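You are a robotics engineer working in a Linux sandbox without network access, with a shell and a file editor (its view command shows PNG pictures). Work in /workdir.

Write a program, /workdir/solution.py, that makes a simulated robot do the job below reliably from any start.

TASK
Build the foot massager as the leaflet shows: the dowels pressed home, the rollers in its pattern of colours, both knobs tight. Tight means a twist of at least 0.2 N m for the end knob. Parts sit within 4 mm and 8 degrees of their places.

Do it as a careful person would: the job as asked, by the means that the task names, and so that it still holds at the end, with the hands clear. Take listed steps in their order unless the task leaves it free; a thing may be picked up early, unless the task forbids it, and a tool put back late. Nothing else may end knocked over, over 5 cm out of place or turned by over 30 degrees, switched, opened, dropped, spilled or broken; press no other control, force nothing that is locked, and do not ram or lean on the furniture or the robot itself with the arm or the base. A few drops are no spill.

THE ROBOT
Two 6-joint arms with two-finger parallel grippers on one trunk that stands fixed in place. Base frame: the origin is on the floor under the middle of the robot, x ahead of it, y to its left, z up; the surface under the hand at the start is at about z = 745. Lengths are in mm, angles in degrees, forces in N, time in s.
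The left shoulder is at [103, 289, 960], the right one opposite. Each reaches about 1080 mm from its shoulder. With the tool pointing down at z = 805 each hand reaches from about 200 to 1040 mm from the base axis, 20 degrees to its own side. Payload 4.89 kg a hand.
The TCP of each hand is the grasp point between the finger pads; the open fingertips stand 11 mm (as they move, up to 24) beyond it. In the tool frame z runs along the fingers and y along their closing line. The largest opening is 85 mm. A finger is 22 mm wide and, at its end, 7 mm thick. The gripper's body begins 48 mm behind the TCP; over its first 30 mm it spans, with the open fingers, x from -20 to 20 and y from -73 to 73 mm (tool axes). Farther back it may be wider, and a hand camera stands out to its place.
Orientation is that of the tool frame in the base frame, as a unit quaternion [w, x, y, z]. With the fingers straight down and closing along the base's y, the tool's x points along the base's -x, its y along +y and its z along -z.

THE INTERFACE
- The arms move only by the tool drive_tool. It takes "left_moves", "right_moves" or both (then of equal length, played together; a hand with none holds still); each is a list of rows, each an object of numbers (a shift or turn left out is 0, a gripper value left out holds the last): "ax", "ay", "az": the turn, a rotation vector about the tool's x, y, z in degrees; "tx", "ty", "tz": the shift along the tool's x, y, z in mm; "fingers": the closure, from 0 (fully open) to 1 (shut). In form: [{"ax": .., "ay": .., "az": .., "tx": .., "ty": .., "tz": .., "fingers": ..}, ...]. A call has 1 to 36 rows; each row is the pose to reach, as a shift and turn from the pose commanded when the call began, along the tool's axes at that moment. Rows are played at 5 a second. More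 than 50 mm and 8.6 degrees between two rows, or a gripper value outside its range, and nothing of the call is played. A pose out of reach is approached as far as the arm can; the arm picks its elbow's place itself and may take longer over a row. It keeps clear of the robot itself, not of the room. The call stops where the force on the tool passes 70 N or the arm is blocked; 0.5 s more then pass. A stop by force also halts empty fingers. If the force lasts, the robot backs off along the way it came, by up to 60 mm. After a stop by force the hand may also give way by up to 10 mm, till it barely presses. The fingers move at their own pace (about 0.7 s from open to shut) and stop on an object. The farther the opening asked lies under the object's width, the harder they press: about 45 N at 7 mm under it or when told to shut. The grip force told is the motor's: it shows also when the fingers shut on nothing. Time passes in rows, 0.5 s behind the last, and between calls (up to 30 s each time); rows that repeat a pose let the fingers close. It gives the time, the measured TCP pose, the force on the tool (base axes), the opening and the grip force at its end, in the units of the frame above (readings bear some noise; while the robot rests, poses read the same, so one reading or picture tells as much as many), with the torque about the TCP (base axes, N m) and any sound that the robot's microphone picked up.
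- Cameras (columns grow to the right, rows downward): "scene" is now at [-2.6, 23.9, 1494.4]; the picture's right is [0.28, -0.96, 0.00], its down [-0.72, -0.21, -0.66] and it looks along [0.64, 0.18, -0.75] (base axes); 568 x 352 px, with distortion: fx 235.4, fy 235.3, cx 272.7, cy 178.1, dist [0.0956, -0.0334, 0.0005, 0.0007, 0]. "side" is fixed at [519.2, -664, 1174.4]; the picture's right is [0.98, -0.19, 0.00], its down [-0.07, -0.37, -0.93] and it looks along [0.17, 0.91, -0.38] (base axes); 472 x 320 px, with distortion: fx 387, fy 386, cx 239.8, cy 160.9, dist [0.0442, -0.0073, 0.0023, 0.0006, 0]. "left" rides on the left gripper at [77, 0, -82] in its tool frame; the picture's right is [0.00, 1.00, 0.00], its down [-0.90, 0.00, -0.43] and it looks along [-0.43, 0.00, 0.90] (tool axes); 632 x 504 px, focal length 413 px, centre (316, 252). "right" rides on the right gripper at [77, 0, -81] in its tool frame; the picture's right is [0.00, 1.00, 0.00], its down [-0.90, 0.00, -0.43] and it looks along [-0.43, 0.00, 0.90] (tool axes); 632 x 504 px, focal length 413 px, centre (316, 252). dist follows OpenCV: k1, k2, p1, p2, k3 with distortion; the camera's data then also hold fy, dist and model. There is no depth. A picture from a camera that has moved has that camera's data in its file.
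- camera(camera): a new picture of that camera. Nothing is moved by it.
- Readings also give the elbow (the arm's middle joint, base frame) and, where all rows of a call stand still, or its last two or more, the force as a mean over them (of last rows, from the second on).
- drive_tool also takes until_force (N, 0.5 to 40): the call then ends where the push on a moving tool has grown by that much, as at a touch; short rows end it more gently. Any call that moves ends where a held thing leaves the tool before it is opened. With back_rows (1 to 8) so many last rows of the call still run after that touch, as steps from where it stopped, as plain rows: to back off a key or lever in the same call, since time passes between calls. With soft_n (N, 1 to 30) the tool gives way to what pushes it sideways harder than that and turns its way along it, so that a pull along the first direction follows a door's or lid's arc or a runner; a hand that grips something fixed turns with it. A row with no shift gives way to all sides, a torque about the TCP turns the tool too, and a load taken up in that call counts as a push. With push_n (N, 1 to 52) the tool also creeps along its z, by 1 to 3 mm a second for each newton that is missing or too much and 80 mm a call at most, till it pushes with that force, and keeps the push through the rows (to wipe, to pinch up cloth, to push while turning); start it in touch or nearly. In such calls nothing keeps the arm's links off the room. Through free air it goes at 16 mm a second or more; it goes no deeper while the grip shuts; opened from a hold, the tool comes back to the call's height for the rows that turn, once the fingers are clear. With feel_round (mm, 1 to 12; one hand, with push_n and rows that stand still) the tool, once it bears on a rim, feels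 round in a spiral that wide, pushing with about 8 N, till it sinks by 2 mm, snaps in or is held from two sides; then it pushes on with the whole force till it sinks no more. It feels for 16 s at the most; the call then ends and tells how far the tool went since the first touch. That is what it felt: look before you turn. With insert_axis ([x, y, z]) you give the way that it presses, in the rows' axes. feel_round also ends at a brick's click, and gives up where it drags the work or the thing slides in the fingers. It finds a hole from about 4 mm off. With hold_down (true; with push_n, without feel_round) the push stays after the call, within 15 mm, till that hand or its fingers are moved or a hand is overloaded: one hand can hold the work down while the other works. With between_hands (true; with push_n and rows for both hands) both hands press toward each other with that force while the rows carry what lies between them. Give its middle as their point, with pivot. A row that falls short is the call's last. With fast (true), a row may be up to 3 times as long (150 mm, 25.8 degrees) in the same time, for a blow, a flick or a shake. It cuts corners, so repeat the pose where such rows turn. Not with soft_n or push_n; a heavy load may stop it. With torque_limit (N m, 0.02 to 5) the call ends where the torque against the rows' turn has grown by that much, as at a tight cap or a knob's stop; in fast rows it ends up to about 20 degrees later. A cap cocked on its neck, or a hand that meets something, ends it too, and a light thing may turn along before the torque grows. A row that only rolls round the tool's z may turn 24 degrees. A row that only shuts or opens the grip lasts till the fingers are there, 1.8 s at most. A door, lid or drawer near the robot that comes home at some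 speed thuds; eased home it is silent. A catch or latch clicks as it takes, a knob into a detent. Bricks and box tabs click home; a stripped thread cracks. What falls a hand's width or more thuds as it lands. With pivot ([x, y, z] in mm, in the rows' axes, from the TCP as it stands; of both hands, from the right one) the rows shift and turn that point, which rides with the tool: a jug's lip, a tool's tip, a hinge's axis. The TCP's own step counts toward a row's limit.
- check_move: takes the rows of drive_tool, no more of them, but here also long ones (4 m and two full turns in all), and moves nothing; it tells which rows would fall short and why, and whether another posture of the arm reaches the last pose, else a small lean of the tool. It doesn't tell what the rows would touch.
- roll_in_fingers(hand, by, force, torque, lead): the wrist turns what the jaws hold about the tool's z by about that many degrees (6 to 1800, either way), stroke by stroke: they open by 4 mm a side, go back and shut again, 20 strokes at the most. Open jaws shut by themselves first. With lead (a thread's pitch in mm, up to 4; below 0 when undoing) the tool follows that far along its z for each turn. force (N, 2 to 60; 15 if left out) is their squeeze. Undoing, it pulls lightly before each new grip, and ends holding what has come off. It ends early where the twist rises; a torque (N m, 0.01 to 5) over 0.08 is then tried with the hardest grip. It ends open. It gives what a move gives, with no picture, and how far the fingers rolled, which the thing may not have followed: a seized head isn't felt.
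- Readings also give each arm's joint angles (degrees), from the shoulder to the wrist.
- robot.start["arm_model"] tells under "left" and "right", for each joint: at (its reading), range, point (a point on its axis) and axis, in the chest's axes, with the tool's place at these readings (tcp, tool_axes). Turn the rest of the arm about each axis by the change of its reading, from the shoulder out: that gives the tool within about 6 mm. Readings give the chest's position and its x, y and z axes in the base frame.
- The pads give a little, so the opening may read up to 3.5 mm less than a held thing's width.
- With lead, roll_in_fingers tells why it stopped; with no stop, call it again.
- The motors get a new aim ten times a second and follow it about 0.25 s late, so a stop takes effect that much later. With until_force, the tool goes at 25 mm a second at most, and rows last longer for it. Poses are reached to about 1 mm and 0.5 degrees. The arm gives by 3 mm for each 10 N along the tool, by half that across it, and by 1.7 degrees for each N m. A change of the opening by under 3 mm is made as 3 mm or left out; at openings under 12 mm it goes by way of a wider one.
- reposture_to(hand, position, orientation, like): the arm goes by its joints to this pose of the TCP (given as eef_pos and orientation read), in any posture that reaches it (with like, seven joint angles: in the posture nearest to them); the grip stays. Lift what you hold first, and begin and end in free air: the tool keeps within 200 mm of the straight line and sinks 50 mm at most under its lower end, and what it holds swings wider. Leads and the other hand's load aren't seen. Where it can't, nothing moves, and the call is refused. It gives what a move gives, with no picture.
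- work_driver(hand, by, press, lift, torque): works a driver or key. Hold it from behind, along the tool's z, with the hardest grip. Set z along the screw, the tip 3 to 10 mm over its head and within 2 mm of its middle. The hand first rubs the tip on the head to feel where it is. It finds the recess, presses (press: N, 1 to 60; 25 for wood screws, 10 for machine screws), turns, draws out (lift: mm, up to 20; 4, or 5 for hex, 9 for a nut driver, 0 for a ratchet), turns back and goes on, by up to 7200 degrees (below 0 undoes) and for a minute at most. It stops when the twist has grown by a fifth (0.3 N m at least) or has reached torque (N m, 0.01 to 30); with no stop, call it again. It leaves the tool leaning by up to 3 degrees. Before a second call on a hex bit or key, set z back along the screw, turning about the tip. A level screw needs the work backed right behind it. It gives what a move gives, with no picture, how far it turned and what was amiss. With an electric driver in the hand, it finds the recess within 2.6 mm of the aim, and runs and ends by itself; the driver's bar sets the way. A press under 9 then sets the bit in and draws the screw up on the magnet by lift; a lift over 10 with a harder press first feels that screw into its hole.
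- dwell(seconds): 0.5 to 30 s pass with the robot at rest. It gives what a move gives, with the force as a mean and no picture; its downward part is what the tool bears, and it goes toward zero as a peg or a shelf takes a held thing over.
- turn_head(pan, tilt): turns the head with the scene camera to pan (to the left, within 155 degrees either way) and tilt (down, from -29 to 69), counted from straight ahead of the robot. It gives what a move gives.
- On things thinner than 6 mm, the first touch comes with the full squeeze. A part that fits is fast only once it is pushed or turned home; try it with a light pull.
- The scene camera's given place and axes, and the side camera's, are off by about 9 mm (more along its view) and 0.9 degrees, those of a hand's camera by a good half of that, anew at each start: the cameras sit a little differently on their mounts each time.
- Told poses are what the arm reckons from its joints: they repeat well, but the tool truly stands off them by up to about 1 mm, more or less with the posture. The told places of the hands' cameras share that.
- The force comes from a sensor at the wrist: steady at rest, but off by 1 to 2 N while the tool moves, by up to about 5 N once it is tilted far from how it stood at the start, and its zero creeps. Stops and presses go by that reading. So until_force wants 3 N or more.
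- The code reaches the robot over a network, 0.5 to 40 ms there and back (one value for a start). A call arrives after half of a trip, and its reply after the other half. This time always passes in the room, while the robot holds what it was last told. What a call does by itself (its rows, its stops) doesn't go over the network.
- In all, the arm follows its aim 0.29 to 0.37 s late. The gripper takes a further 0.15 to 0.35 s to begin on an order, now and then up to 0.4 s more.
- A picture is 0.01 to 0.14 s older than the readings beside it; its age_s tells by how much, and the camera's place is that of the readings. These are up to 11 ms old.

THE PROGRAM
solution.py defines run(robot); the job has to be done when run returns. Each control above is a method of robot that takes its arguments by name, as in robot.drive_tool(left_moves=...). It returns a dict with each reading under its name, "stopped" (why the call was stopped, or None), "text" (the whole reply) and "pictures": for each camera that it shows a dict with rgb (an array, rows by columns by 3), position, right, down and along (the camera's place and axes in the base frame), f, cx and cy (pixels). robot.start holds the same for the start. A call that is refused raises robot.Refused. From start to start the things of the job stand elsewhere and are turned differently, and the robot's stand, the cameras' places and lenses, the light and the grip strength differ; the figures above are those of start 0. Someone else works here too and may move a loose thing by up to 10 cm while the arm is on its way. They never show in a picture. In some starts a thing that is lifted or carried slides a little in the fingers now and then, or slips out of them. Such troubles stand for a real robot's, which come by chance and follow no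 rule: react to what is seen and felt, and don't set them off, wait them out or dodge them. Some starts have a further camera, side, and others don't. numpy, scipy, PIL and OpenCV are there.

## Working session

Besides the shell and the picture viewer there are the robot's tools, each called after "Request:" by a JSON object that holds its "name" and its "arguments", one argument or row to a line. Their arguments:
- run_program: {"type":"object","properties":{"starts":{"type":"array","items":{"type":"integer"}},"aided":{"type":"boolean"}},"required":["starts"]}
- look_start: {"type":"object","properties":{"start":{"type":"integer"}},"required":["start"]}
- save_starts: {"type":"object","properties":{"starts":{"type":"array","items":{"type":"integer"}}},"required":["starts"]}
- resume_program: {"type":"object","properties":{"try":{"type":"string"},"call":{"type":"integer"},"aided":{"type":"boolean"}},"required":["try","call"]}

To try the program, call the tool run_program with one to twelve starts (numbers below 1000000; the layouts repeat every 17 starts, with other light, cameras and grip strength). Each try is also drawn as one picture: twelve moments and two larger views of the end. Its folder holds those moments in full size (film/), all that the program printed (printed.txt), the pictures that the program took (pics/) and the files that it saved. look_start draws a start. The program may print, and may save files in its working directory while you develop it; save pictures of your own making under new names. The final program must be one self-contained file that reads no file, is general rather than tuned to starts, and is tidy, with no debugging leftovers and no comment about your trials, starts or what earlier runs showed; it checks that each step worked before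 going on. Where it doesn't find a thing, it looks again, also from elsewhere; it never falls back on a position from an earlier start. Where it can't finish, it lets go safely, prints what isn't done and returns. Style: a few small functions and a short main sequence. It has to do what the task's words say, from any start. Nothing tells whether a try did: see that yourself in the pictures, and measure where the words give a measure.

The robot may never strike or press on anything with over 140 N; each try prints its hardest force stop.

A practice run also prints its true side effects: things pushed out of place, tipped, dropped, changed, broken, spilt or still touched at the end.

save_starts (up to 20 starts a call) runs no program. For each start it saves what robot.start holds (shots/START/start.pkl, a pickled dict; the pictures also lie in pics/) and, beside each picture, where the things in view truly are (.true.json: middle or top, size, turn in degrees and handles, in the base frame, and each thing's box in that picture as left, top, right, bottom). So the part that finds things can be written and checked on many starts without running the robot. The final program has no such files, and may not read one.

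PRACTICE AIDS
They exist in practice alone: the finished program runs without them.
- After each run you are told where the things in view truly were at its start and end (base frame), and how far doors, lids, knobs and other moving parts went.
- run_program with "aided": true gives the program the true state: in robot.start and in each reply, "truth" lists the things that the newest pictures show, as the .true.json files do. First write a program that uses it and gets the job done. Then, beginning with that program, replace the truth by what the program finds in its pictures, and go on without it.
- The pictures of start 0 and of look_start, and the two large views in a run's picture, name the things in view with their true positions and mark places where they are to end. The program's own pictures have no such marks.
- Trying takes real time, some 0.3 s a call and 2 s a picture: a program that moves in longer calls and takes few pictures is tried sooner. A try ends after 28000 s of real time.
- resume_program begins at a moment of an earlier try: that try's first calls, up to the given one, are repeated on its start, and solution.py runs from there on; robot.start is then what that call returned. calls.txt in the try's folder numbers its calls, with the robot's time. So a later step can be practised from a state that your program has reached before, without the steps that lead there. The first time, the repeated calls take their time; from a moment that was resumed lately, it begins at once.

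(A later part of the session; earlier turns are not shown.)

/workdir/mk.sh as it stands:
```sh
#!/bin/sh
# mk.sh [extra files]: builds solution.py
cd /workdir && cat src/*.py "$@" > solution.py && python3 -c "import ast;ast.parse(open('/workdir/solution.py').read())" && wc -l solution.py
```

```bash
cd /workdir && for s in 102 314; do echo "== $s"; grep -vE "^  (touch|press|pinch|planks|calib)" runs/060_start$s/log.txt | cut -c1-150 | head -90; done
```

```text
== 102
STEP dowel [27.  0.  7.] call 0 t 0
  survey {'rail': 1, 'stand': 1, 'dowel': 2, 'red': 4, 'ribbed': 6, 'brown': 4, 'knob': 2}
 cost 18.0
 pick dowel 0 [809.82 -22.07 749.  ] right [32. -7.]
  seen 0.92 [1.23 0.83 0.  ]
  gap 12.0 [ 0.1  0.1  0.  -0.   0.  -0.1]
  grip dowel 0.91 [ 0.  -0.1 -0.  -0.2  0.2 -0. ]
  frame 0.88 [-0.2 -0.1  2.  -0.4] truth None
 put [45. -7.] at [680.02 190.97 752.14]
   ! 40 68 drive_tool thud 
  DROPPED dowel [ 676.5  187.5 1079.9]
SETBACK 42 a dowel part slipped out of the fingers
  strays [(array([794., 270., 756.]), 1, 0.46), (array([794., 240., 756.]), 1, 0.45), (array([794., 240., 756.]), 1, 0.45), (array([794., 277., 756.])
  survey {'rail': 1, 'stand': 1, 'dowel': 1, 'red': 4, 'ribbed': 6, 'brown': 4, 'knob': 2}
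  frame 0.68 [-0.8  0.5  0.3  0.1] truth None
  on 0.49 [-20.8   -1.84  -1.49]
  frame 0.63 [ 0.2 -1.3  0.7  0.2] truth None
  on 0.52 [  3.22 -22.59  -1.58]
  upright 0.0 [0.  0.5 1.4]
  upright [ 0.62 -0.6  -0.01] [ 0.8  0.6 -0.6]
  upright [-0.08  0.3  -8.41] [0.3 0.7 0.1]
SETBACK 88 a dowel did not go home
  strays [(array([655., 200., 757.]), 1, 0.42), (array([793., 272., 757.]), 1, 0.38), (array([793., 278., 757.]), 1, 0.37), (array([793., 285., 757.])
  survey {'rail': 1, 'stand': 1, 'dowel': 1, 'red': 4, 'ribbed': 6, 'brown': 4, 'knob': 2}
  frame 0.78 [0.2 0.  2.  0. ] truth None
  on 0.42 [-14.35  14.61  -0.97]
  frame 0.66 [-0.4 -0.7  0.1  0. ] truth None
  on 0.51 [ 8.25 27.83 -3.43]
  frame 0.71 [ 1.6  0.9 -0.1  0. ] truth None
  on 0.35 [11.1  25.2  -2.42]
 cost 25.0
 pick dowel 0 [811.35 -75.71 749.  ] right [17. -0.]
  seen 0.89 [0.83 0.12 0.  ]
  gap 12.0 [-0.5 -1.  -0.1 -0.1  0.2  0.2]
  grip dowel 0.76 [ 0.  -0.3  0.  -0.2 -0.3  0. ]
  frame 0.95 [-1.4 -1.3 -0.2 -0.1] truth None
 put [45. -0.] at [680.36 191.39 752.13]
  gauge -0.2 [0.2 0.  1.2]
  grip dowel 0.84 [ 0.  -0.4  0.2 -0.1  0.5  0. ]
  try True [ 1.4 -0.6  8.6 -0.3 -0.3 -0.1] z 15.7 [0.3 0.  0.9]
  grip dowel 0.67 [ 0.  -0.4  0.2 -0.1  5.9 -0. ]
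  try True [ 0.6  0.1  8.4  0.1  0.1 -0. ] z 15.6 [ 0.8 -0.4  1.4]
  grip dowel 0.88 [ 0.  -0.3  0.2 -0.1  9.  -0. ]
  try True [ 1.2 -1.6  8.5 -0.6 -0.3 -0. ] z 15.6 [ 0.6 -0.7  0.7]
  grip dowel 0.71 [ 0.  -0.4  0.2 -0.1 10.4 -0. ]
  try True [ 1.1 -1.3  8.6 -0.4 -0.4  0. ] z 15.7 [ 0.6 -0.1  1.1]
  grip dowel 0.69 [ 0.  -0.4  0.2 -0.  10.8 -0. ]
  try True [ 1.   0.5  8.4 -0.  -0.2 -0.5] z 15.5 [0.7 0.  0.9]
  grip dowel 0.73 [ 0.  -0.4  0.2 -0.  11.  -0. ]
  try True [-0.2  0.3  8.5  0.1  0.   0.1] z 15.6 [ 0.6 -0.6  0.9]
  grip dowel 0.77 [ 0.  -0.3  0.2 -0.1 11.4 -0. ]
  try True [ 1.  -0.3  3.1 -0.1 -0.2  0. ] z 10.2 [-0.6 -0.4  9.1]
  try False [ 1.3 -0.3 -0.3 -0.1 -0.4 -0.5] z 6.8 [ 0.9 -0.5 12. ]
  frame 0.81 [ 0.7 -1.1  0.4 -0.1] truth None
  on 0.85 [ 3.95  3.74 -1.  ]
   ! 191 360 drive_tool snap 
  frame 0.88 [ 1.1  0.4 -0.8 -0. ] truth None
STEP dowel [-27.   0.   7.] call 219 t 402.0
SETBACK 219 no dowel part was found
  strays [(array([750., 227., 745.]), 1, 0.78), (array([658., 131., 757.]), 1, 0.46), (array([658., 131., 755.]), 1, 0.46), (array([660., 202., 754.])
  settle [750.41 227.13 745.  ] False True [750.09 226.46 745.  ] 0.7811158798283262
  survey {'rail': 1, 'stand': 1, 'red': 4, 'ribbed': 6, 'brown': 4, 'knob': 2, 'dowel': 1}
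  frame 0.7 [-0.3  0.2  1.1 -0.1] truth None
  on 0.31 [-10.94 -20.36  -2.04]
 cost inf
 relay 0 12.0 0.0 16.228083404872407 63.175203008779256
 pick dowel 1 [750.1  226.46 745.  ] left [62.  7.]
  seen 0.88 [-0.67 -0.18  0.  ]
  gap 11.6 [-0.2 -0.3  2.5  0.   0.2  0. ]
  down dowel [557.3 492.9 745.2   0.1  -0.2 -89.9] [0.3 1.3 0.7]
 pick dowel 1 [557.27 492.92 745.  ] right [-90.  50.]
  seen 0.96 [ 6.1  -2.68  0.  ]
  gap 12.0 [ 0.2  0.8  2.   0.1 -0.1 -0.2]
  grip dowel 0.93 [ 0.   0.1 -0.   0.3  0.8  0. ]
  frame 0.93 [-0.7  0.9 -0.6  0.1] truth None
 put [ -0. -40.] at [680.15 137.38 750.9 ]
   ! 274 537 drive_tool None stopped in row 5 (right hand): the held thing left the tool; the commanded pose is now the measured one
SETBACK 275 a dowel part slipped out of the fingers
  strays [(array([798.,   8., 745.]), 1, 0.73), (array([702., 189., 756.]), 1, 0.47), (array([793., 278., 756.]), 1, 0.45), (array([658., 227., 755.])
  settle [797.95   8.49 745.  ] False True [797.54   8.36 745.  ] 0.6964560862865947
  survey {'rail': 1, 'stand': 1, 'red': 4, 'ribbed': 6, 'brown': 4, 'knob': 2, 'dowel': 1}
  frame 0.76 [-0.1  0.8  1.4  0.1] truth None
  on 0.3 [-1.53  8.91 -0.2 ]
 cost inf
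 relay 0 12.0 -42.9 43.543074366667305 37.51887284709042
 pick dowel 1 [797.52   8.35 745.  ] right [ 6. -0.]
  seen 0.94 [1.   0.08 0.  ]
  gap 12.0 [ 0.4 -0.6  2.1 -0.1  0.  -0.2]
  down dowel [556.4  42.7 745.   -0.1   0.1   0.1] [0.  0.  1.4]
 pick dowel 1 [556.36  42.66 745.  ] left [-180.   50.]
== 314
STEP dowel [27.  0.  7.] call 0 t 0
  survey {'rail': 1, 'stand': 1, 'dowel': 2, 'brown': 4, 'ribbed': 6, 'red': 4, 'knob': 2}
 cost 21.0
 pick dowel 0 [ 873.22 -137.86  749.  ] right [14. -7.]
  seen 0.79 [0.09 0.2  0.  ]
  gap 12.1 [ 0.2  0.5  0.   0.1 -0.1 -0.2]
   ! 38 72 drive_tool thud 
  DROPPED dowel [707.1 129.4 985.5]
SETBACK 40 a dowel part slipped out of the fingers
  strays [(array([793., 186., 747.]), 1, 0.57), (array([823., 248., 757.]), 1, 0.36), (array([842., 314., 757.]), 1, 0.36), (array([840., 308., 757.])
  settle [792.64 185.85 747.15] False True [793.57 186.36 745.  ] 0.5396634615384616
  survey {'rail': 1, 'stand': 1, 'dowel': 2, 'brown': 4, 'ribbed': 6, 'red': 4, 'knob': 2}
  frame 0.75 [-0.4  0.1  0.2  0.3] truth None
  on 0.28 [-12.7  -21.1   -2.35]
 cost 25.0
 pick dowel 0 [900.75 -91.48 749.  ] right [ 14. -14.]
  seen 0.87 [1.36 0.34 0.  ]
  gap 12.1 [-1.2  0.7 -0.4  0.2  0.3 -0. ]
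  grip dowel 0.88 [ 0.   0.2  0.  -0.1  0.6  0. ]
  frame 0.93 [ 0.3 -0.  -0.  -0.1] truth None
 put [ 30. -14.] at [728.46 142.63 751.39]
  gauge 0.6 [-0.1  0.3  1.2]
  grip dowel 0.83 [-0.   0.2 -0.6 -0.2  0.6  0. ]
  try True [ 0.9 -0.4  3.5  0.1 -0.3  0.1] z 9.9 [-1.  -0.6 10.4]
   ! 92 189 drive_tool snap 
  try False [ 0.9 -0.3 -1.2  0.  -0.5 -0. ] z 5.2 [-0.9 -0.7 12. ]
  frame 0.87 [-0.2  0.   0.2  0. ] truth None
  on 0.87 [-0.77 -0.54 -0.27]
  frame 0.86 [-0.4 -2.2  1.1 -0.1] truth None
STEP dowel [-27.   0.   7.] call 134 t 255.9
 cost inf
 relay 0 12.0 0.0 inf inf
SETBACK 134 no dowel part could be reached
  strays [(array([795., 186., 746.]), 1, 0.76), (array([825., 251., 757.]), 1, 0.42), (array([842., 313., 757.]), 1, 0.41), (array([840., 308., 757.])
  settle [795.04 185.97 745.76] False True [795.27 186.01 745.  ] 0.7206132879045997
  survey {'rail': 1, 'stand': 1, 'brown': 4, 'ribbed': 6, 'red': 4, 'knob': 2, 'dowel': 1}
  frame 0.79 [ 0.3  2.5 -0.6  0.1] truth None
  on 0.34 [-5.02 10.   -0.46]
 cost inf
 relay 0 12.0 -42.9 84.02562905091813 67.86163911745356
 pick dowel 1 [795.27 185.98 745.  ] left [79. 42.]
  seen 0.89 [-1.02 -1.52  0.  ]
  gap 12.1 [-0.1 -0.2  1.8  0.2 -0.2 -0.2]
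  down dowel [600.6 374.5 745.4  -0.2  -0.7 -90.2] [-1.1  0.4  1.8]
 pick dowel 1 [600.62 374.55 745.  ] right [-90.  50.]
  seen 0.97 [-8.56 -0.66  0.  ]
  gap 12.1 [ 0.   0.5  2.9  0.1  0.3 -0.1]
  grip dowel 0.95 [ 0.  -0.1  0.   0.4  0.3  0. ]
  frame 0.92 [-0.5  1.9 -0.8  1.2] truth None
 put [  0. -40.] at [727.1   88.42 750.73]
  gauge 2.3 [-2.5  1.2 -0.4]
  grip dowel 0.96 [-0.  -0.1 -2.3 -0.2 -0.3 -0. ]
  try True [ 0.7  0.1  3.7 -0.1 -0.3  0.3] z 9.4 [-2.7  0.5  8.8]
  try True [ 2.5  0.7  3.2  0.3 -0.8 -0.4] z 8.9 [-2.4  0.8 18.4]
   ! 210 426 drive_tool snap 
  try False [ 2.   0.2 -2.2  0.1 -0.6  0.2] z 3.6 [-0.1  2.  18.7]
  frame 0.86 [ 0.3  0.3  0.9 -0.2] truth None
  on 0.79 [ 1.41  0.11 -0.4 ]
  frame 0.89 [ 0.1 -0.5 -0.7  0.1] truth None
STEP brown [27.  0. 16.] call 252 t 486.1
 cost 36.0
 pick brown 0 [569.77 121.2  745.  ] left [-15.  -0.]
  seen 0.67 [ 0.07 -0.31  0.  ]
  gap 37.6 [ 0.4 -0.1 -0.1  0.  -0.2  0.3]
  grip brown 0.0 [ 0.  0.  0. -0.  0.  0.]
SETBACK 262 a brown part no longer sat between the pads
  down brown [ 651.2 -125.9  745.     0.2   -0.2  -29.5] [0.  0.3 1.1]
  survey {'rail': 1, 'stand': 1, 'ribbed': 6, 'brown': 4, 'red': 4, 'knob': 2}
  frame 0.82 [ 0.6  0.2 -0.6  0.1] truth None
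  on 0.1 [-0.54 -0.06 -0.19]
 cost 38.0
 pick brown 0 [614.78 218.78 745.  ] right [45. -7.]
  seen 0.85 [-0.7   0.19  0.  ]
  gap 38.4 [ 0.  -0.2 -0.1 -0.  -0.2 -0.1]
  grip brown 0.84 [ 1.4 -0.1 -1.3 -0.  -0.   0. ]
  frame 0.83 [-0.3 -0.4 -0.1 -0. ] truth None
 put [46. -7.] at [726.42 142.36 830.7 ]
  try False [-0.1  0.3 -2.6  0.   0.2 -0.1] z 83.1 [-0.5  0.7 -0.1]
  frame 0.81 [-0.1  0.1  0.   0.1] truth None
  on 0.88 [0.17 0.18 0.19]
```

```bash
cd /workdir && ./mk.sh devlog.py
```

```text
1502 solution.py
```

Request:
{"name": "run_program", "arguments": {
  "starts": [315,316,317,318,319,320,321,322],
  "aided": false
}}

```text
start 315: the program ran to its end; ended at 1134 s after 618 calls; force stops 0; side effects: none; picture: runs/061_start315/film.png
truly, at the start (base frame, mm): massager frame middle [619.0, 179.0, 827.0], turned -92.0 degrees; ribbed roller middle [663.0, 476.0, 765.0], turned -124.0 degrees; ribbed roller middle [575.0, 495.0, 765.0], turned 174.0 degrees; ribbed roller middle [621.0, -167.0, 765.0], turned 1.0 degrees; brown studded roller middle [533.0, 387.0, 760.0], turned 101.0 degrees; red studded roller middle [463.0, 182.0, 760.0], turned -150.0 degrees; brown studded roller middle [643.0, -16.0, 760.0], turned -114.0 degrees; red studded roller middle [518.0, -131.0, 760.0], turned 14.0 degrees; red studded roller middle [727.0, 412.0, 760.0], turned -11.0 degrees; brown studded roller middle [670.0, -95.0, 760.0], turned 110.0 degrees; red studded roller middle [493.0, -23.0, 760.0], turned 88.0 degrees; brown studded roller middle [628.0, 355.0, 760.0], turned 32.0 degrees; ribbed roller middle [537.0, 141.0, 765.0], turned 113.0 degrees; ribbed roller middle [730.0, -224.0, 765.0], turned 136.0 degrees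; ribbed roller middle [513.0, 55.0, 765.0], turned 57.0 degrees; side rail middle [775.0, 207.0, 753.0], turned 74.0 degrees
truly, at the end (base frame, mm): massager frame middle [621.0, 179.0, 827.0], turned -92.0 degrees; ribbed roller middle [624.0, 260.0, 861.0], turned 98.0 degrees; ribbed roller middle [619.0, 98.0, 861.0], turned 38.0 degrees; ribbed roller middle [624.0, 260.0, 821.0], turned -30.0 degrees; brown studded roller middle [621.0, 152.0, 866.0], turned 22.0 degrees; red studded roller middle [621.0, 152.0, 776.0], turned -150.0 degrees; brown studded roller middle [622.0, 206.0, 776.0], turned -92.0 degrees; red studded roller middle [621.0, 152.0, 836.0], turned -2.0 degrees; red studded roller middle [623.0, 206.0, 866.0], turned -118.0 degrees; brown studded roller middle [621.0, 152.0, 806.0], turned 139.0 degrees; red studded roller middle [623.0, 206.0, 806.0], turned 98.0 degrees; brown studded roller middle [623.0, 206.0, 836.0], turned -14.0 degrees; ribbed roller middle [624.0, 260.0, 781.0], turned 102.0 degrees; ribbed roller middle [619.0, 98.0, 821.0], turned -166.0 degrees; ribbed roller middle [619.0, 98.0, 781.0], turned 22.0 degrees; side rail middle [622.0, 179.0, 891.0], turned -92.0 degrees

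start 316: the program ran to its end; ended at 1235 s after 654 calls; force stops 0; side effects: none; picture: runs/061_start316/film.png
truly, at the start (base frame, mm): massager frame middle [730.0, 115.0, 827.0], turned -90.0 degrees; ribbed roller middle [632.0, 81.0, 765.0], turned -121.0 degrees; ribbed roller middle [621.0, 430.0, 765.0], turned -157.0 degrees; ribbed roller middle [800.0, 34.0, 765.0], turned -104.0 degrees; brown studded roller middle [768.0, 333.0, 760.0], turned -19.0 degrees; red studded roller middle [801.0, 251.0, 760.0], turned -25.0 degrees; brown studded roller middle [647.0, -1.0, 760.0], turned -51.0 degrees; red studded roller middle [749.0, -72.0, 760.0], turned 27.0 degrees; red studded roller middle [799.0, 109.0, 760.0], turned -49.0 degrees; brown studded roller middle [602.0, -88.0, 760.0], turned 40.0 degrees; red studded roller middle [715.0, -245.0, 760.0], turned -151.0 degrees; brown studded roller middle [906.0, 336.0, 760.0], turned -45.0 degrees; ribbed roller middle [595.0, 290.0, 765.0], turned 75.0 degrees; ribbed roller middle [725.0, -143.0, 765.0], turned -12.0 degrees; ribbed roller middle [1011.0, -182.0, 765.0], turned -95.0 degrees; side rail middle [901.0, 90.0, 753.0], turned -107.0 degrees
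truly, at the end (base frame, mm): massager frame middle [734.0, 114.0, 827.0], turned -89.0 degrees; ribbed roller middle [733.0, 195.0, 781.0], turned -164.0 degrees; ribbed roller middle [733.0, 195.0, 861.0], turned 102.0 degrees; ribbed roller middle [733.0, 195.0, 821.0], turned 60.0 degrees; brown studded roller middle [735.0, 86.0, 806.0], turned -50.0 degrees; red studded roller middle [734.0, 140.0, 806.0], turned -62.0 degrees; brown studded roller middle [733.0, 141.0, 776.0], turned -27.0 degrees; red studded roller middle [735.0, 86.0, 776.0], turned 71.0 degrees; red studded roller middle [735.0, 87.0, 836.0], turned 108.0 degrees; brown studded roller middle [734.0, 141.0, 836.0], turned 34.0 degrees; red studded roller middle [734.0, 141.0, 866.0], turned -104.0 degrees; brown studded roller middle [736.0, 87.0, 866.0], turned -104.0 degrees; ribbed roller middle [735.0, 33.0, 781.0], turned 17.0 degrees; ribbed roller middle [735.0, 33.0, 821.0], turned 38.0 degrees; ribbed roller middle [735.0, 33.0, 861.0], turned -47.0 degrees; side rail middle [735.0, 114.0, 891.0], turned 91.0 degrees
Setback: the fingers missed a brown part

start 317: the program ran to its end; ended at 1174 s after 618 calls; force stops 0; side effects: none; picture: runs/061_start317/film.png
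truly, at the start (base frame, mm): massager frame middle [691.0, 225.0, 827.0], turned -92.0 degrees; ribbed roller middle [546.0, 188.0, 765.0], turned -88.0 degrees; ribbed roller middle [649.0, 440.0, 765.0], turned 124.0 degrees; ribbed roller middle [653.0, 31.0, 765.0], turned 178.0 degrees; brown studded roller middle [801.0, 555.0, 760.0], turned -51.0 degrees; red studded roller middle [731.0, 567.0, 760.0], turned -105.0 degrees; brown studded roller middle [515.0, 29.0, 760.0], turned 106.0 degrees; red studded roller middle [937.0, -83.0, 760.0], turned 62.0 degrees; red studded roller middle [618.0, 340.0, 760.0], turned 121.0 degrees; brown studded roller middle [757.0, 39.0, 760.0], turned -9.0 degrees; red studded roller middle [590.0, 35.0, 760.0], turned 14.0 degrees; brown studded roller middle [856.0, 112.0, 760.0], turned 72.0 degrees; ribbed roller middle [765.0, 216.0, 765.0], turned 136.0 degrees; ribbed roller middle [555.0, 123.0, 765.0], turned 98.0 degrees; ribbed roller middle [577.0, -85.0, 765.0], turned 91.0 degrees; side rail middle [841.0, 301.0, 753.0], turned -90.0 degrees
truly, at the end (base frame, mm): massager frame middle [695.0, 227.0, 827.0], turned -93.0 degrees; ribbed roller middle [698.0, 308.0, 781.0], turned 4.0 degrees; ribbed roller middle [691.0, 147.0, 821.0], turned 38.0 degrees; ribbed roller middle [699.0, 308.0, 821.0], turned -92.0 degrees; brown studded roller middle [694.0, 200.0, 866.0], turned -172.0 degrees; red studded roller middle [694.0, 201.0, 836.0], turned 88.0 degrees; brown studded roller middle [694.0, 200.0, 806.0], turned 86.0 degrees; red studded roller middle [696.0, 254.0, 866.0], turned 107.0 degrees; red studded roller middle [694.0, 200.0, 776.0], turned 74.0 degrees; brown studded roller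 middle [696.0, 254.0, 776.0], turned -35.0 degrees; red studded roller middle [696.0, 254.0, 806.0], turned 1.0 degrees; brown studded roller middle [696.0, 254.0, 836.0], turned 39.0 degrees; ribbed roller middle [691.0, 146.0, 861.0], turned -59.0 degrees; ribbed roller middle [691.0, 146.0, 781.0], turned 40.0 degrees; ribbed roller middle [699.0, 308.0, 861.0], turned 180.0 degrees; side rail middle [694.0, 228.0, 891.0], turned 87.0 degrees

start 318: the program ran to its end; ended at 1560 s after 799 calls; force stops 1, the hardest at 70 N; side effects: none; picture: runs/061_start318/film.png
truly, at the start (base frame, mm): massager frame middle [717.0, 131.0, 827.0], turned 100.0 degrees; ribbed roller middle [663.0, 306.0, 765.0], turned -21.0 degrees; ribbed roller middle [617.0, 100.0, 765.0], turned -138.0 degrees; ribbed roller middle [982.0, 84.0, 765.0], turned -82.0 degrees; brown studded roller middle [845.0, 252.0, 760.0], turned -94.0 degrees; red studded roller middle [655.0, 486.0, 760.0], turned 140.0 degrees; brown studded roller middle [887.0, -93.0, 760.0], turned -141.0 degrees; red studded roller middle [839.0, -27.0, 760.0], turned -86.0 degrees; red studded roller middle [789.0, 358.0, 760.0], turned -13.0 degrees; brown studded roller middle [805.0, -260.0, 760.0], turned -97.0 degrees; red studded roller middle [718.0, -220.0, 760.0], turned -5.0 degrees; brown studded roller middle [786.0, 466.0, 760.0], turned -8.0 degrees; ribbed roller middle [895.0, 468.0, 765.0], turned 42.0 degrees; ribbed roller middle [707.0, -92.0, 765.0], turned -33.0 degrees; ribbed roller middle [1021.0, -178.0, 765.0], turned 38.0 degrees; side rail middle [915.0, 195.0, 753.0], turned -90.0 degrees
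truly, at the end (base frame, mm): massager frame middle [723.0, 127.0, 827.0], turned 102.0 degrees; ribbed roller middle [739.0, 48.0, 781.0], turned -65.0 degrees; ribbed roller middle [707.0, 206.0, 781.0], turned -180.0 degrees; ribbed roller middle [740.0, 48.0, 821.0], turned -6.0 degrees; brown studded roller middle [718.0, 153.0, 776.0], turned -134.0 degrees; red studded roller middle [718.0, 153.0, 866.0], turned 28.0 degrees; brown studded roller middle [718.0, 153.0, 836.0], turned -103.0 degrees; red studded roller middle [718.0, 153.0, 806.0], turned -54.0 degrees; red studded roller middle [729.0, 100.0, 776.0], turned -54.0 degrees; brown studded roller middle [729.0, 100.0, 806.0], turned -50.0 degrees; red studded roller middle [729.0, 100.0, 836.0], turned 62.0 degrees; brown studded roller middle [729.0, 101.0, 866.0], turned 35.0 degrees; ribbed roller middle [706.0, 206.0, 861.0], turned -119.0 degrees; ribbed roller middle [706.0, 206.0, 821.0], turned -61.0 degrees; ribbed roller middle [740.0, 48.0, 861.0], turned 85.0 degrees; side rail middle [723.0, 127.0, 891.0], turned -79.0 degrees
Setback: a dowel part slipped out of the fingers
Setback: a dowel part slipped out of the fingers
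Setback: a brown part slipped out of the fingers

start 319: the program ran to its end; ended at 1341 s after 718 calls; force stops 0; side effects: none; picture: runs/061_start319/film.png
truly, at the start (base frame, mm): massager frame middle [713.0, 173.0, 827.0], turned -89.0 degrees; ribbed roller middle [795.0, 165.0, 765.0], turned -146.0 degrees; ribbed roller middle [808.0, 546.0, 765.0], turned 25.0 degrees; ribbed roller middle [571.0, -127.0, 765.0], turned 27.0 degrees; brown studded roller middle [751.0, 450.0, 760.0], turned 3.0 degrees; red studded roller middle [582.0, 233.0, 760.0], turned -76.0 degrees; brown studded roller middle [677.0, -9.0, 760.0], turned -75.0 degrees; red studded roller middle [599.0, -53.0, 760.0], turned -62.0 degrees; red studded roller middle [738.0, 9.0, 760.0], turned -5.0 degrees; brown studded roller middle [638.0, 51.0, 760.0], turned -89.0 degrees; red studded roller middle [921.0, 196.0, 760.0], turned 158.0 degrees; brown studded roller middle [611.0, 314.0, 760.0], turned 101.0 degrees; ribbed roller middle [696.0, 357.0, 765.0], turned -142.0 degrees; ribbed roller middle [735.0, -82.0, 765.0], turned -157.0 degrees; ribbed roller middle [565.0, 25.0, 765.0], turned 15.0 degrees; side rail middle [877.0, 386.0, 753.0], turned 76.0 degrees
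truly, at the end (base frame, mm): massager frame middle [714.0, 175.0, 827.0], turned -89.0 degrees; ribbed roller middle [714.0, 256.0, 861.0], turned -71.0 degrees; ribbed roller middle [715.0, 95.0, 861.0], turned -109.0 degrees; ribbed roller middle [715.0, 94.0, 821.0], turned -4.0 degrees; brown studded roller middle [715.0, 149.0, 866.0], turned -72.0 degrees; red studded roller middle [715.0, 148.0, 776.0], turned -35.0 degrees; brown studded roller middle [714.0, 203.0, 836.0], turned -90.0 degrees; red studded roller middle [715.0, 149.0, 836.0], turned -93.0 degrees; red studded roller middle [714.0, 202.0, 806.0], turned -28.0 degrees; brown studded roller middle [714.0, 202.0, 776.0], turned -124.0 degrees; red studded roller middle [714.0, 203.0, 866.0], turned 128.0 degrees; brown studded roller middle [715.0, 148.0, 806.0], turned 69.0 degrees; ribbed roller middle [714.0, 256.0, 781.0], turned 171.0 degrees; ribbed roller middle [714.0, 256.0, 821.0], turned 168.0 degrees; ribbed roller middle [715.0, 94.0, 781.0], turned -13.0 degrees; side rail middle [714.0, 175.0, 891.0], turned -89.0 degrees
Setback: the fingers missed a red part
Setback: a knob part slipped out of the fingers

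start 320: the program ran to its end; ended at 1121 s after 609 calls; force stops 0; side effects: none; picture: runs/061_start320/film.png
truly, at the start (base frame, mm): massager frame middle [683.0, 104.0, 827.0], turned -94.0 degrees; ribbed roller middle [576.0, 18.0, 765.0], turned -176.0 degrees; ribbed roller middle [884.0, 258.0, 765.0], turned 7.0 degrees; ribbed roller middle [728.0, -199.0, 765.0], turned -98.0 degrees; brown studded roller middle [580.0, 391.0, 760.0], turned 166.0 degrees; red studded roller middle [597.0, 291.0, 760.0], turned 90.0 degrees; brown studded roller middle [535.0, -153.0, 760.0], turned 70.0 degrees; red studded roller middle [718.0, -137.0, 760.0], turned 95.0 degrees; red studded roller middle [733.0, 378.0, 760.0], turned 165.0 degrees; brown studded roller middle [604.0, -105.0, 760.0], turned -82.0 degrees; red studded roller middle [632.0, -190.0, 760.0], turned -176.0 degrees; brown studded roller middle [679.0, 444.0, 760.0], turned -125.0 degrees; ribbed roller middle [501.0, 135.0, 765.0], turned -114.0 degrees; ribbed roller middle [683.0, -74.0, 765.0], turned -9.0 degrees; ribbed roller middle [572.0, 97.0, 765.0], turned -49.0 degrees; side rail middle [799.0, 111.0, 753.0], turned 86.0 degrees
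truly, at the end (base frame, mm): massager frame middle [685.0, 105.0, 827.0], turned -94.0 degrees; ribbed roller middle [679.0, 24.0, 781.0], turned 161.0 degrees; ribbed roller middle [691.0, 186.0, 861.0], turned -46.0 degrees; ribbed roller middle [679.0, 24.0, 861.0], turned -39.0 degrees; brown studded roller middle [687.0, 132.0, 836.0], turned 103.0 degrees; red studded roller middle [683.0, 79.0, 836.0], turned 27.0 degrees; brown studded roller middle [683.0, 79.0, 806.0], turned 87.0 degrees; red studded roller middle [683.0, 79.0, 776.0], turned 85.0 degrees; red studded roller middle [687.0, 133.0, 866.0], turned 101.0 degrees; brown studded roller middle [687.0, 132.0, 776.0], turned -67.0 degrees; red studded roller middle [687.0, 132.0, 806.0], turned -159.0 degrees; brown studded roller middle [683.0, 79.0, 866.0], turned 101.0 degrees; ribbed roller middle [679.0, 25.0, 821.0], turned -173.0 degrees; ribbed roller middle [691.0, 186.0, 821.0], turned -48.0 degrees; ribbed roller middle [690.0, 186.0, 781.0], turned -106.0 degrees; side rail middle [685.0, 106.0, 891.0], turned 86.0 degrees

start 321: the program ran to its end; ended at 1147 s after 604 calls; force stops 0; side effects: none; picture: runs/061_start321/film.png
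truly, at the start (base frame, mm): massager frame middle [746.0, 152.0, 827.0], turned 107.0 degrees; ribbed roller middle [617.0, 63.0, 765.0], turned 157.0 degrees; ribbed roller middle [643.0, 200.0, 765.0], turned -95.0 degrees; ribbed roller middle [578.0, -111.0, 765.0], turned -120.0 degrees; brown studded roller middle [624.0, 306.0, 760.0], turned -178.0 degrees; red studded roller middle [581.0, 389.0, 760.0], turned 139.0 degrees; brown studded roller middle [669.0, -10.0, 760.0], turned -50.0 degrees; red studded roller middle [740.0, -64.0, 760.0], turned 156.0 degrees; red studded roller middle [563.0, 222.0, 760.0], turned -172.0 degrees; brown studded roller middle [802.0, -198.0, 760.0], turned -87.0 degrees; red studded roller middle [857.0, 31.0, 760.0], turned 2.0 degrees; brown studded roller middle [729.0, 401.0, 760.0], turned -116.0 degrees; ribbed roller middle [735.0, 478.0, 765.0], turned 128.0 degrees; ribbed roller middle [558.0, -3.0, 765.0], turned 111.0 degrees; ribbed roller middle [893.0, -227.0, 765.0], turned 34.0 degrees; side rail middle [922.0, 164.0, 753.0], turned -90.0 degrees
truly, at the end (base frame, mm): massager frame middle [748.0, 155.0, 827.0], turned 105.0 degrees; ribbed roller middle [768.0, 77.0, 781.0], turned 117.0 degrees; ribbed roller middle [727.0, 234.0, 781.0], turned -108.0 degrees; ribbed roller middle [768.0, 77.0, 821.0], turned -134.0 degrees; brown studded roller middle [755.0, 130.0, 806.0], turned 155.0 degrees; red studded roller middle [755.0, 130.0, 836.0], turned 84.0 degrees; brown studded roller middle [741.0, 182.0, 776.0], turned -31.0 degrees; red studded roller middle [741.0, 182.0, 806.0], turned 165.0 degrees; red studded roller middle [755.0, 130.0, 776.0], turned 171.0 degrees; brown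 studded roller middle [755.0, 130.0, 866.0], turned -9.0 degrees; red studded roller middle [742.0, 181.0, 866.0], turned -26.0 degrees; brown studded roller middle [741.0, 181.0, 836.0], turned -105.0 degrees; ribbed roller middle [728.0, 234.0, 861.0], turned 27.0 degrees; ribbed roller middle [728.0, 234.0, 821.0], turned 84.0 degrees; ribbed roller middle [768.0, 76.0, 861.0], turned 119.0 degrees; side rail middle [748.0, 156.0, 891.0], turned -76.0 degrees

start 322: the program ran to its end; ended at 1090 s after 607 calls; force stops 0; side effects: none; picture: runs/061_start322/film.png
truly, at the start (base frame, mm): massager frame middle [510.0, 108.0, 827.0], turned -94.0 degrees; ribbed roller middle [498.0, 345.0, 765.0], turned -91.0 degrees; ribbed roller middle [682.0, 397.0, 765.0], turned 122.0 degrees; ribbed roller middle [388.0, -80.0, 765.0], turned -173.0 degrees; brown studded roller middle [407.0, 36.0, 760.0], turned -35.0 degrees; red studded roller middle [576.0, 316.0, 760.0], turned 154.0 degrees; brown studded roller middle [402.0, -179.0, 760.0], turned 179.0 degrees; red studded roller middle [687.0, -192.0, 760.0], turned 9.0 degrees; red studded roller middle [728.0, 216.0, 760.0], turned 92.0 degrees; brown studded roller middle [476.0, -143.0, 760.0], turned -178.0 degrees; red studded roller middle [393.0, 221.0, 760.0], turned -110.0 degrees; brown studded roller middle [404.0, 309.0, 760.0], turned -135.0 degrees; ribbed roller middle [594.0, 209.0, 765.0], turned -137.0 degrees; ribbed roller middle [489.0, -52.0, 765.0], turned 8.0 degrees; ribbed roller middle [548.0, -158.0, 765.0], turned -48.0 degrees; side rail middle [665.0, 195.0, 753.0], turned -90.0 degrees
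truly, at the end (base frame, mm): massager frame middle [512.0, 106.0, 827.0], turned -93.0 degrees; ribbed roller middle [508.0, 26.0, 821.0], turned -170.0 degrees; ribbed roller middle [508.0, 25.0, 861.0], turned 17.0 degrees; ribbed roller middle [516.0, 187.0, 821.0], turned 150.0 degrees; brown studded roller middle [513.0, 133.0, 776.0], turned -22.0 degrees; red studded roller middle [511.0, 79.0, 836.0], turned 93.0 degrees; brown studded roller middle [513.0, 133.0, 836.0], turned -156.0 degrees; red studded roller middle [513.0, 133.0, 806.0], turned 25.0 degrees; red studded roller middle [513.0, 133.0, 866.0], turned 42.0 degrees; brown studded roller middle [511.0, 79.0, 806.0], turned -162.0 degrees; red studded roller middle [510.0, 79.0, 776.0], turned -122.0 degrees; brown studded roller middle [511.0, 79.0, 866.0], turned 161.0 degrees; ribbed roller middle [516.0, 187.0, 781.0], turned -168.0 degrees; ribbed roller middle [508.0, 25.0, 781.0], turned -21.0 degrees; ribbed roller middle [515.0, 188.0, 861.0], turned -63.0 degrees; side rail middle [512.0, 106.0, 891.0], turned -93.0 degrees
```

```bash
cd /workdir; ls; cat final.sh; cat chk.sh; timeout 200 ./chk.sh 061 | tail -80
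```

```text
cal.pkl
cal1.py
cal2.py
chk.sh
common.py
cont.py
dev.py
devlog.py
drop.py
drop2.py
e1.py
e10.py
e11.py
e12.py
e13.py
e14.py
e15.py
e16.py
e17.py
e18.py
e19.py
e2.py
e3.py
e4.py
e5.py
e6.py
e7.py
e8.py
e9.py
ed.py
exp1.py
exp10.py
exp11.py
exp12.py
exp13.py
exp14.py
exp2.py
exp3.py
exp4.py
exp5.py
exp6.py
exp7.py
exp8.py
exp9.py
final.sh
grab.py
lib0.py
mk.sh
mkstate.py
o1.txt
o2.txt
pics
pv.py
rp.py
runs
s1.txt
s2.txt
same.py
shots
solution.py
src
src_018
src_020
src_026
src_036
src_042
src_044
src_049
src_054
src_059
st.py
st100.py
st101.py
st102.py
st41.py
st44.py
st45.py
st48.py
start0
state.pkl
state_lit.py
stats.py
surv.py
t1.py
t10.py
t100.py
t101.py
t102.py
t103.py
t104.py
t105.py
t106.py
t11.py
t12.py
t13.py
t13m.py
t14.py
t15.py
t16.py
t17.py
t18.py
t2.py
t20.py
t21.py
t22.py
t23.py
t24.py
t25.py
t26.py
t27.py
t28.py
t29.py
t3.py
t30.py
t31.py
t32.py
t33.py
t34.py
t35.py
t36.py
t37.py
t38.py
t39.py
t4.py
t40.py
t41.py
t42.py
t43.py
t44.py
t45.py
t46.py
t47.py
t48.py
t49.py
t5.py
t50.py
t51.py
t52.py
t53.py
t54.py
t55.py
t56.py
t57.py
t58.py
t59.py
t6.py
t60.py
t61.py
t62.py
t63.py
t64.py
t65.py
t66.py
t67.py
t68.py
t69.py
t7.py
t70.py
t71.py
t72.py
t73.py
t74.py
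t75.py
t76.py
t77.py
t78.py
t79.py
t8.py
t80.py
t81.py
t82.py
t83.py
t84.py
t85.py
t86.py
t87.py
t88.py
t89.py
t9.py
t90.py
t91.py
t92.py
t93.py
t94.py
t95.py
t96.py
t97.py
t98.py
tones.pkl
tri.py
v
vis.py
why.py
#!/bin/sh
cd /workdir && python3 - <<'PY'
import glob, re, ast
text = ''.join(open(f).read() for f in sorted(glob.glob('src/*.py')))
text = ''.join(line for line in text.splitlines(True) if not line.rstrip().endswith('# DEV'))
text = re.sub(r'\n+(# -{20,})', r'\n\n\n\1', text)
text = re.sub(r'\n{4,}', '\n\n\n', text).rstrip() + '\n'
ast.parse(text)
open('solution.py', 'w').write(text)
PY
wc -l solution.py
#!/bin/sh
# chk.sh RUN: troubles in each try of a run
for d in /workdir/runs/$1_*; do echo "== $(basename $d): $(grep -c STEP $d/log.txt) steps"; grep -E "SETBACK|JAMMED|Error|thud|crack|blocked|leant|unseen" $d/log.txt | cut -c1-130; done
== 061_start315: 19 steps
== 061_start316: 19 steps
SETBACK 161 the fingers missed a brown part
== 061_start317: 19 steps
== 061_start318: 19 steps
SETBACK 121 a dowel part slipped out of the fingers
SETBACK 176 a dowel part slipped out of the fingers
   ! 421 792 drive_tool thud stopped in row 6 (left hand): the held thing left the tool; the commanded pose is now the measured on
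SETBACK 422 a brown part slipped out of the fingers
== 061_start319: 19 steps
SETBACK 175 the fingers missed a red part
   ! 578 1032 drive_tool thud stopped in row 5 (left hand): the held thing left the tool; the commanded pose is now the measured o
SETBACK 579 a knob part slipped out of the fingers
== 061_start320: 19 steps
== 061_start321: 19 steps
== 061_start322: 19 steps
```

```bash
cd /workdir; grep -nE "force|stopped" runs/061_start318/log.txt | grep -v "until" | grep -E "70|pass" | head; grep -n "  ! " runs/061_start318/log.txt | cut -c1-220 | head -60
```

```text
101:   ! 259 515 drive_tool snap stopped in row 2 (left hand): the force on the tool passed its limit at 70 N (the readings are from after the stop); the
326:   ! 709 1356 drive_tool None stopped in row 11 (left hand): the torque grew by the amount asked; the commanded pose is now the measured one
32:   ! 80 131 drive_tool snap 
49:   ! 120 198 drive_tool None stopped in row 5 (right hand): the held thing left the tool; the commanded pose is now the measured one
66:   ! 175 334 drive_tool None stopped in row 5 (right hand): the held thing left the tool; the commanded pose is now the measured one
101:   ! 259 515 drive_tool snap stopped in row 2 (left hand): the force on the tool passed its limit at 70 N (the readings are from after the stop); the
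194:   ! 421 792 drive_tool thud stopped in row 6 (left hand): the held thing left the tool; the commanded pose is now the measured one
326:   ! 709 1356 drive_tool None stopped in row 11 (left hand): the torque grew by the amount asked; the commanded pose is now the measured one
329:   ! 715 1368 drive_tool None stopped in row 11 (left hand): the torque grew by the amount asked; the commanded pose is now the measured one
363:   ! 787 1536 drive_tool None stopped in row 11 (left hand): the torque grew by the amount asked; the commanded pose is now the measured one
366:   ! 793 1549 drive_tool None stopped in row 15 (left hand): the torque grew by the amount asked; the commanded pose is now the measured one
```

```bash
cd /workdir; ./final.sh; grep -nE "say\(|DEV|REC|truth|pickle|open\(" solution.py; awk 'length>120' solution.py | wc -l; cp solution.py final_062.py; cp -r src src_062
```

```text
1437 solution.py
727:    def open(self, gap, lift=0):
1061:    arm.open(part.span + 14)
1234:    arm.open(step.width + 14)
1298:        arm.open(34)
1330:                arm.open(34)
1347:    arm.open(40, lift=5)
1368:    arm.open(42, lift=5)
1381:            arm.open(min(arm.gap + 12, 85))
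0
```

```bash
cd /workdir; sed -n 20,110p runs/061_start318/log.txt | cut -c1-240; cat rp.py
```

```text
  try True [ 0.4  0.7  2.4  0.3 -0.3 -0.1] z 9.4 [-2.2 -2.7 19.1]
  try True [ 0.7  0.6  2.1 -0.1 -0.1 -0. ] z 9.2 [-2.6 -1.9 26.9]
  frame 0.9 [-0.3 -0.5  0.9  0.1] truth None
  on 0.9 [ 1.01  0.24 -0.53]
  touch [-0.14  0.03  3.14] [0.  0.4 1.7]
  press [ 0.76 -0.07  3.24] [0.3 0.3 6.5] 
  press [0.36 0.13 3.24] [ 0.3 -0.6 10.5] 
  press [-0.14 -0.47  3.24] [-0.1  0.4 14.1] 
  press [-0.14 -0.17  3.14] [ 0.1 -0.3 20. ] 
  press [0.76 0.03 3.14] [-0.1  0.1 23.2] 
  press [ 0.56 -0.07  3.04] [-0.1  0.2 29.7] 
  press [0.26 0.13 2.94] [ 0.3  0.7 33.5] 
   ! 80 131 drive_tool snap 
  press [-0.44 -0.27 -1.46] [ 0.3  0.6 30.5] snap
  press [-0.04  0.23 -1.46] [ 0.3  0.8 35. ] snap
  press [ 0.76 -0.37 -1.56] [ 0.2  0.2 38.9] snap
  press [ 0.26 -0.27 -1.56] [ 0.5 -0.3 45.2] snap
  press [ 0.46 -0.07 -1.66] [ 0.5  0.2 48.8] snap
  frame 0.9 [-0.2  0.  -0.9 -0.3] truth None
  pinch 12.0 [0.4 0.  0.9]
  pinch 11.6 [0.2 0.1 0.3]
STEP dowel [-27.   0.   7.] call 106 t 167.9
 cost 56.0
 pick dowel 0 [969.62 -26.31 749.  ] right [ 24. -35.]
  seen 0.98 [ 3.9  -0.63  0.  ]
  gap 11.2 [-0.7  0.2 -0.2  0.  -0.   0.1]
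  grip dowel 0.81 [ 0.  -0.4  0.  -0.3  1.6  0. ]
  frame 0.96 [-0.6 -0.6  0.1  0.3] truth None
 put [ 85. -35.] at [721.85 103.64 752.12]
   ! 120 198 drive_tool None stopped in row 5 (right hand): the held thing left the tool; the commanded pose is now the measured one
SETBACK 121 a dowel part slipped out of the fingers
  planks [(array([913.59, 194.63, 744.57]), np.float64(0.47)), (array([715.39, 130.87, 745.72]), np.float64(0.85))]
  strays [(array([798.,  42., 748.]), 1, 0.95), (array([728., 171., 757.]), 1, 0.56), (array([728., 176., 757.]), 1, 0.53), (array([741.,  97., 760.]), 1, 0.51), (array([741.,  98., 760.]), 1, 0.51), (array([892., 221., 757.]), 1, 0.47)]
  settle [798.04  42.45 747.94] False True [798.96  42.62 745.  ] 0.9342915811088296
  survey {'rail': 1, 'stand': 1, 'ribbed': 6, 'red': 4, 'brown': 4, 'knob': 2, 'dowel': 1}
  frame 0.77 [ 0.2 -0.4  0.1  0.1] truth None
  on 0.31 [-14.47  -2.94  -0.7 ]
 cost inf
 relay 0 12.0 0.0 13.963647003854167 59.8240990623204
 pick dowel 1 [798.95  42.69 745.  ] left [-78.   7.]
  seen 0.77 [0.79 2.05 0.  ]
  gap 12.0 [-0.3  0.4  2.1 -0.1 -0.  -0.3]
  down dowel [ 654.9 -210.4  745.1   -0.2   -0.5   90.1] [0.  0.4 0.9]
 pick dowel 1 [ 654.95 -210.41  745.  ] right [-270.   50.]
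  seen 0.97 [0.18 2.81 0.  ]
  gap 12.0 [ 0.1  0.5 -1.9  0.2 -0.1  0.2]
   ! 175 334 drive_tool None stopped in row 5 (right hand): the held thing left the tool; the commanded pose is now the measured one
SETBACK 176 a dowel part slipped out of the fingers
  planks [(array([914.19, 195.51, 743.81]), np.float64(0.48)), (array([715.69, 131.6 , 744.98]), np.float64(0.83))]
  strays [(array([ 655., -129.,  746.]), 1, 0.94), (array([1000.,  -27.,  749.]), 1, 0.54), (array([999., -27., 766.]), 1, 0.39), (array([998., -27., 764.]), 1, 0.39), (array([950., -33., 768.]), 1, 0.38), (array([892., 137., 756.]), 1, 0.3
  settle [ 654.71 -129.05  746.29] False True [ 655.1 -129.4  745. ] 0.9364406779661016
  survey {'rail': 1, 'stand': 1, 'red': 4, 'ribbed': 6, 'brown': 4, 'knob': 2, 'dowel': 1}
  frame 0.74 [-0.1 -0.5  0.7  0.2] truth None
  on 0.32 [-4.88  9.65 -0.39]
 cost inf
 relay 0 12.0 0.0 2.279979445333165 38.52498115081964
 pick dowel 1 [ 655.1  -129.32  745.  ] left [-90.  -0.]
  seen 0.73 [ 1.28 -0.85  0.  ]
  gap 12.0 [ 0.   0.5  2.   0.  -0.2  0. ]
  down dowel [805.3  89.5 745.   -0.1  -0.1 -90. ] [0.2 0.  0.8]
 pick dowel 1 [805.3   89.46 745.  ] left [-270.   50.]
  seen 0.97 [ 2.1 -0.3  0. ]
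  gap 12.0 [-0.2  0.3  1.9  0.1 -0.4 -0.1]
  grip dowel 0.98 [-0.   0.2  0.   0.2  1.   0. ]
  frame 0.94 [-0.9  0.6 -1.  -0.4] truth None
 put [ 11. -40.] at [720.5  104.05 751.62]
  gauge 2.2 [1.2 0.9 0.7]
  grip dowel 0.96 [-0.   0.2 -2.2  0.4  0.7  0. ]
  try True [ 1.3  0.2  3.9 -0.1 -0.8  0.2] z 10.5 [1.2 1.  0.8]
  try True [ 1.8  0.2  3.8  0.3 -0.8 -0. ] z 10.4 [ 1.1  1.9 14. ]
  try True [ 2.5 -0.9  1.9 -0.3 -0.6  0.1] z 8.5 [ 0.6  2.8 22.7]
  frame 0.83 [-0.4 -0.3  0.5  0.2] truth None
  on 0.82 [ 0.94  0.13 -0.5 ]
  touch [ 0.03 -0.31  3.87] [0.2 0.2 1.2]
  press [0.33 0.69 3.57] [ 0.6 -0.4  5.9] 
  press [0.03 0.19 3.57] [0.3 0.2 9.4] 
  press [ 0.33 -0.31  3.87] [ 0.4  0.5 14.8] 
  press [ 0.73 -0.11  3.77] [ 0.2 -0.1 18.6] 
  press [ 0.43 -0.21  3.77] [ 0.4  0.1 22.3] 
  press [ 0.43 -0.41  3.67] [ 0.7  0.  28.1] 
  press [-0.67 -0.01  3.27] [ 0.1  0.2 31.9] 
   ! 259 515 drive_tool snap stopped in row 2 (left hand): the force on the tool passed its limit at 70 N (the readings are from after the stop); the
  press [ 0.83  0.09 -0.53] [0.5 0.2 0.5] snap
  press [ 0.43 -0.11 -0.53] [0.2 0.7 6. ] snap
  press [ 0.53 -0.61 -0.43] [0.2 0.  9.5] snap
  press [ 0.23 -0.21 -0.43] [ 0.   0.2 15.7] snap
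  press [ 0.23 -0.11 -0.53] [-0.1  0.1 18.9] snap
  press [ 0.13 -0.11 -0.63] [ 0.   0.  24.9] snap
  press [ 0.13 -0.31 -0.63] [ 0.   0.4 28.2] snap
  frame 0.87 [ 0.5 -0.1 -0.2 -0.1] truth None
  pinch 12.0 [0.5 0.4 0.2]
# replay helper: python3 -i / import; runs the current src against a recorded run, keeping pictures
from dev import *
def calls(run,a=0,b=None):
    r=Replay(run)
    for n,(name,kw,o) in list(enumerate(r.calls,1))[a-1 if a else 0:b]:
        side='left' if 'left_moves' in kw else 'right' if 'right_moves' in kw else None
        if not side: print(n,name,kw); continue
        rows=kw[side+'_moves']; opt={k:v for k,v in kw.items() if 'moves' not in k}
        print(n,o['t'],side[0],len(rows),{k:round(v,1) for k,v in rows[-1].items() if abs(v)>.05},opt,o[side+'_eef_pos'],o[side+'_force'],o[side+'_moment'],o[side+'_finger_gap'],(o['stopped'] or '')[:70],o.get('heard') or '')
if __name__=='__main__': calls(sys.argv[1],*map(int,sys.argv[2:]))
```

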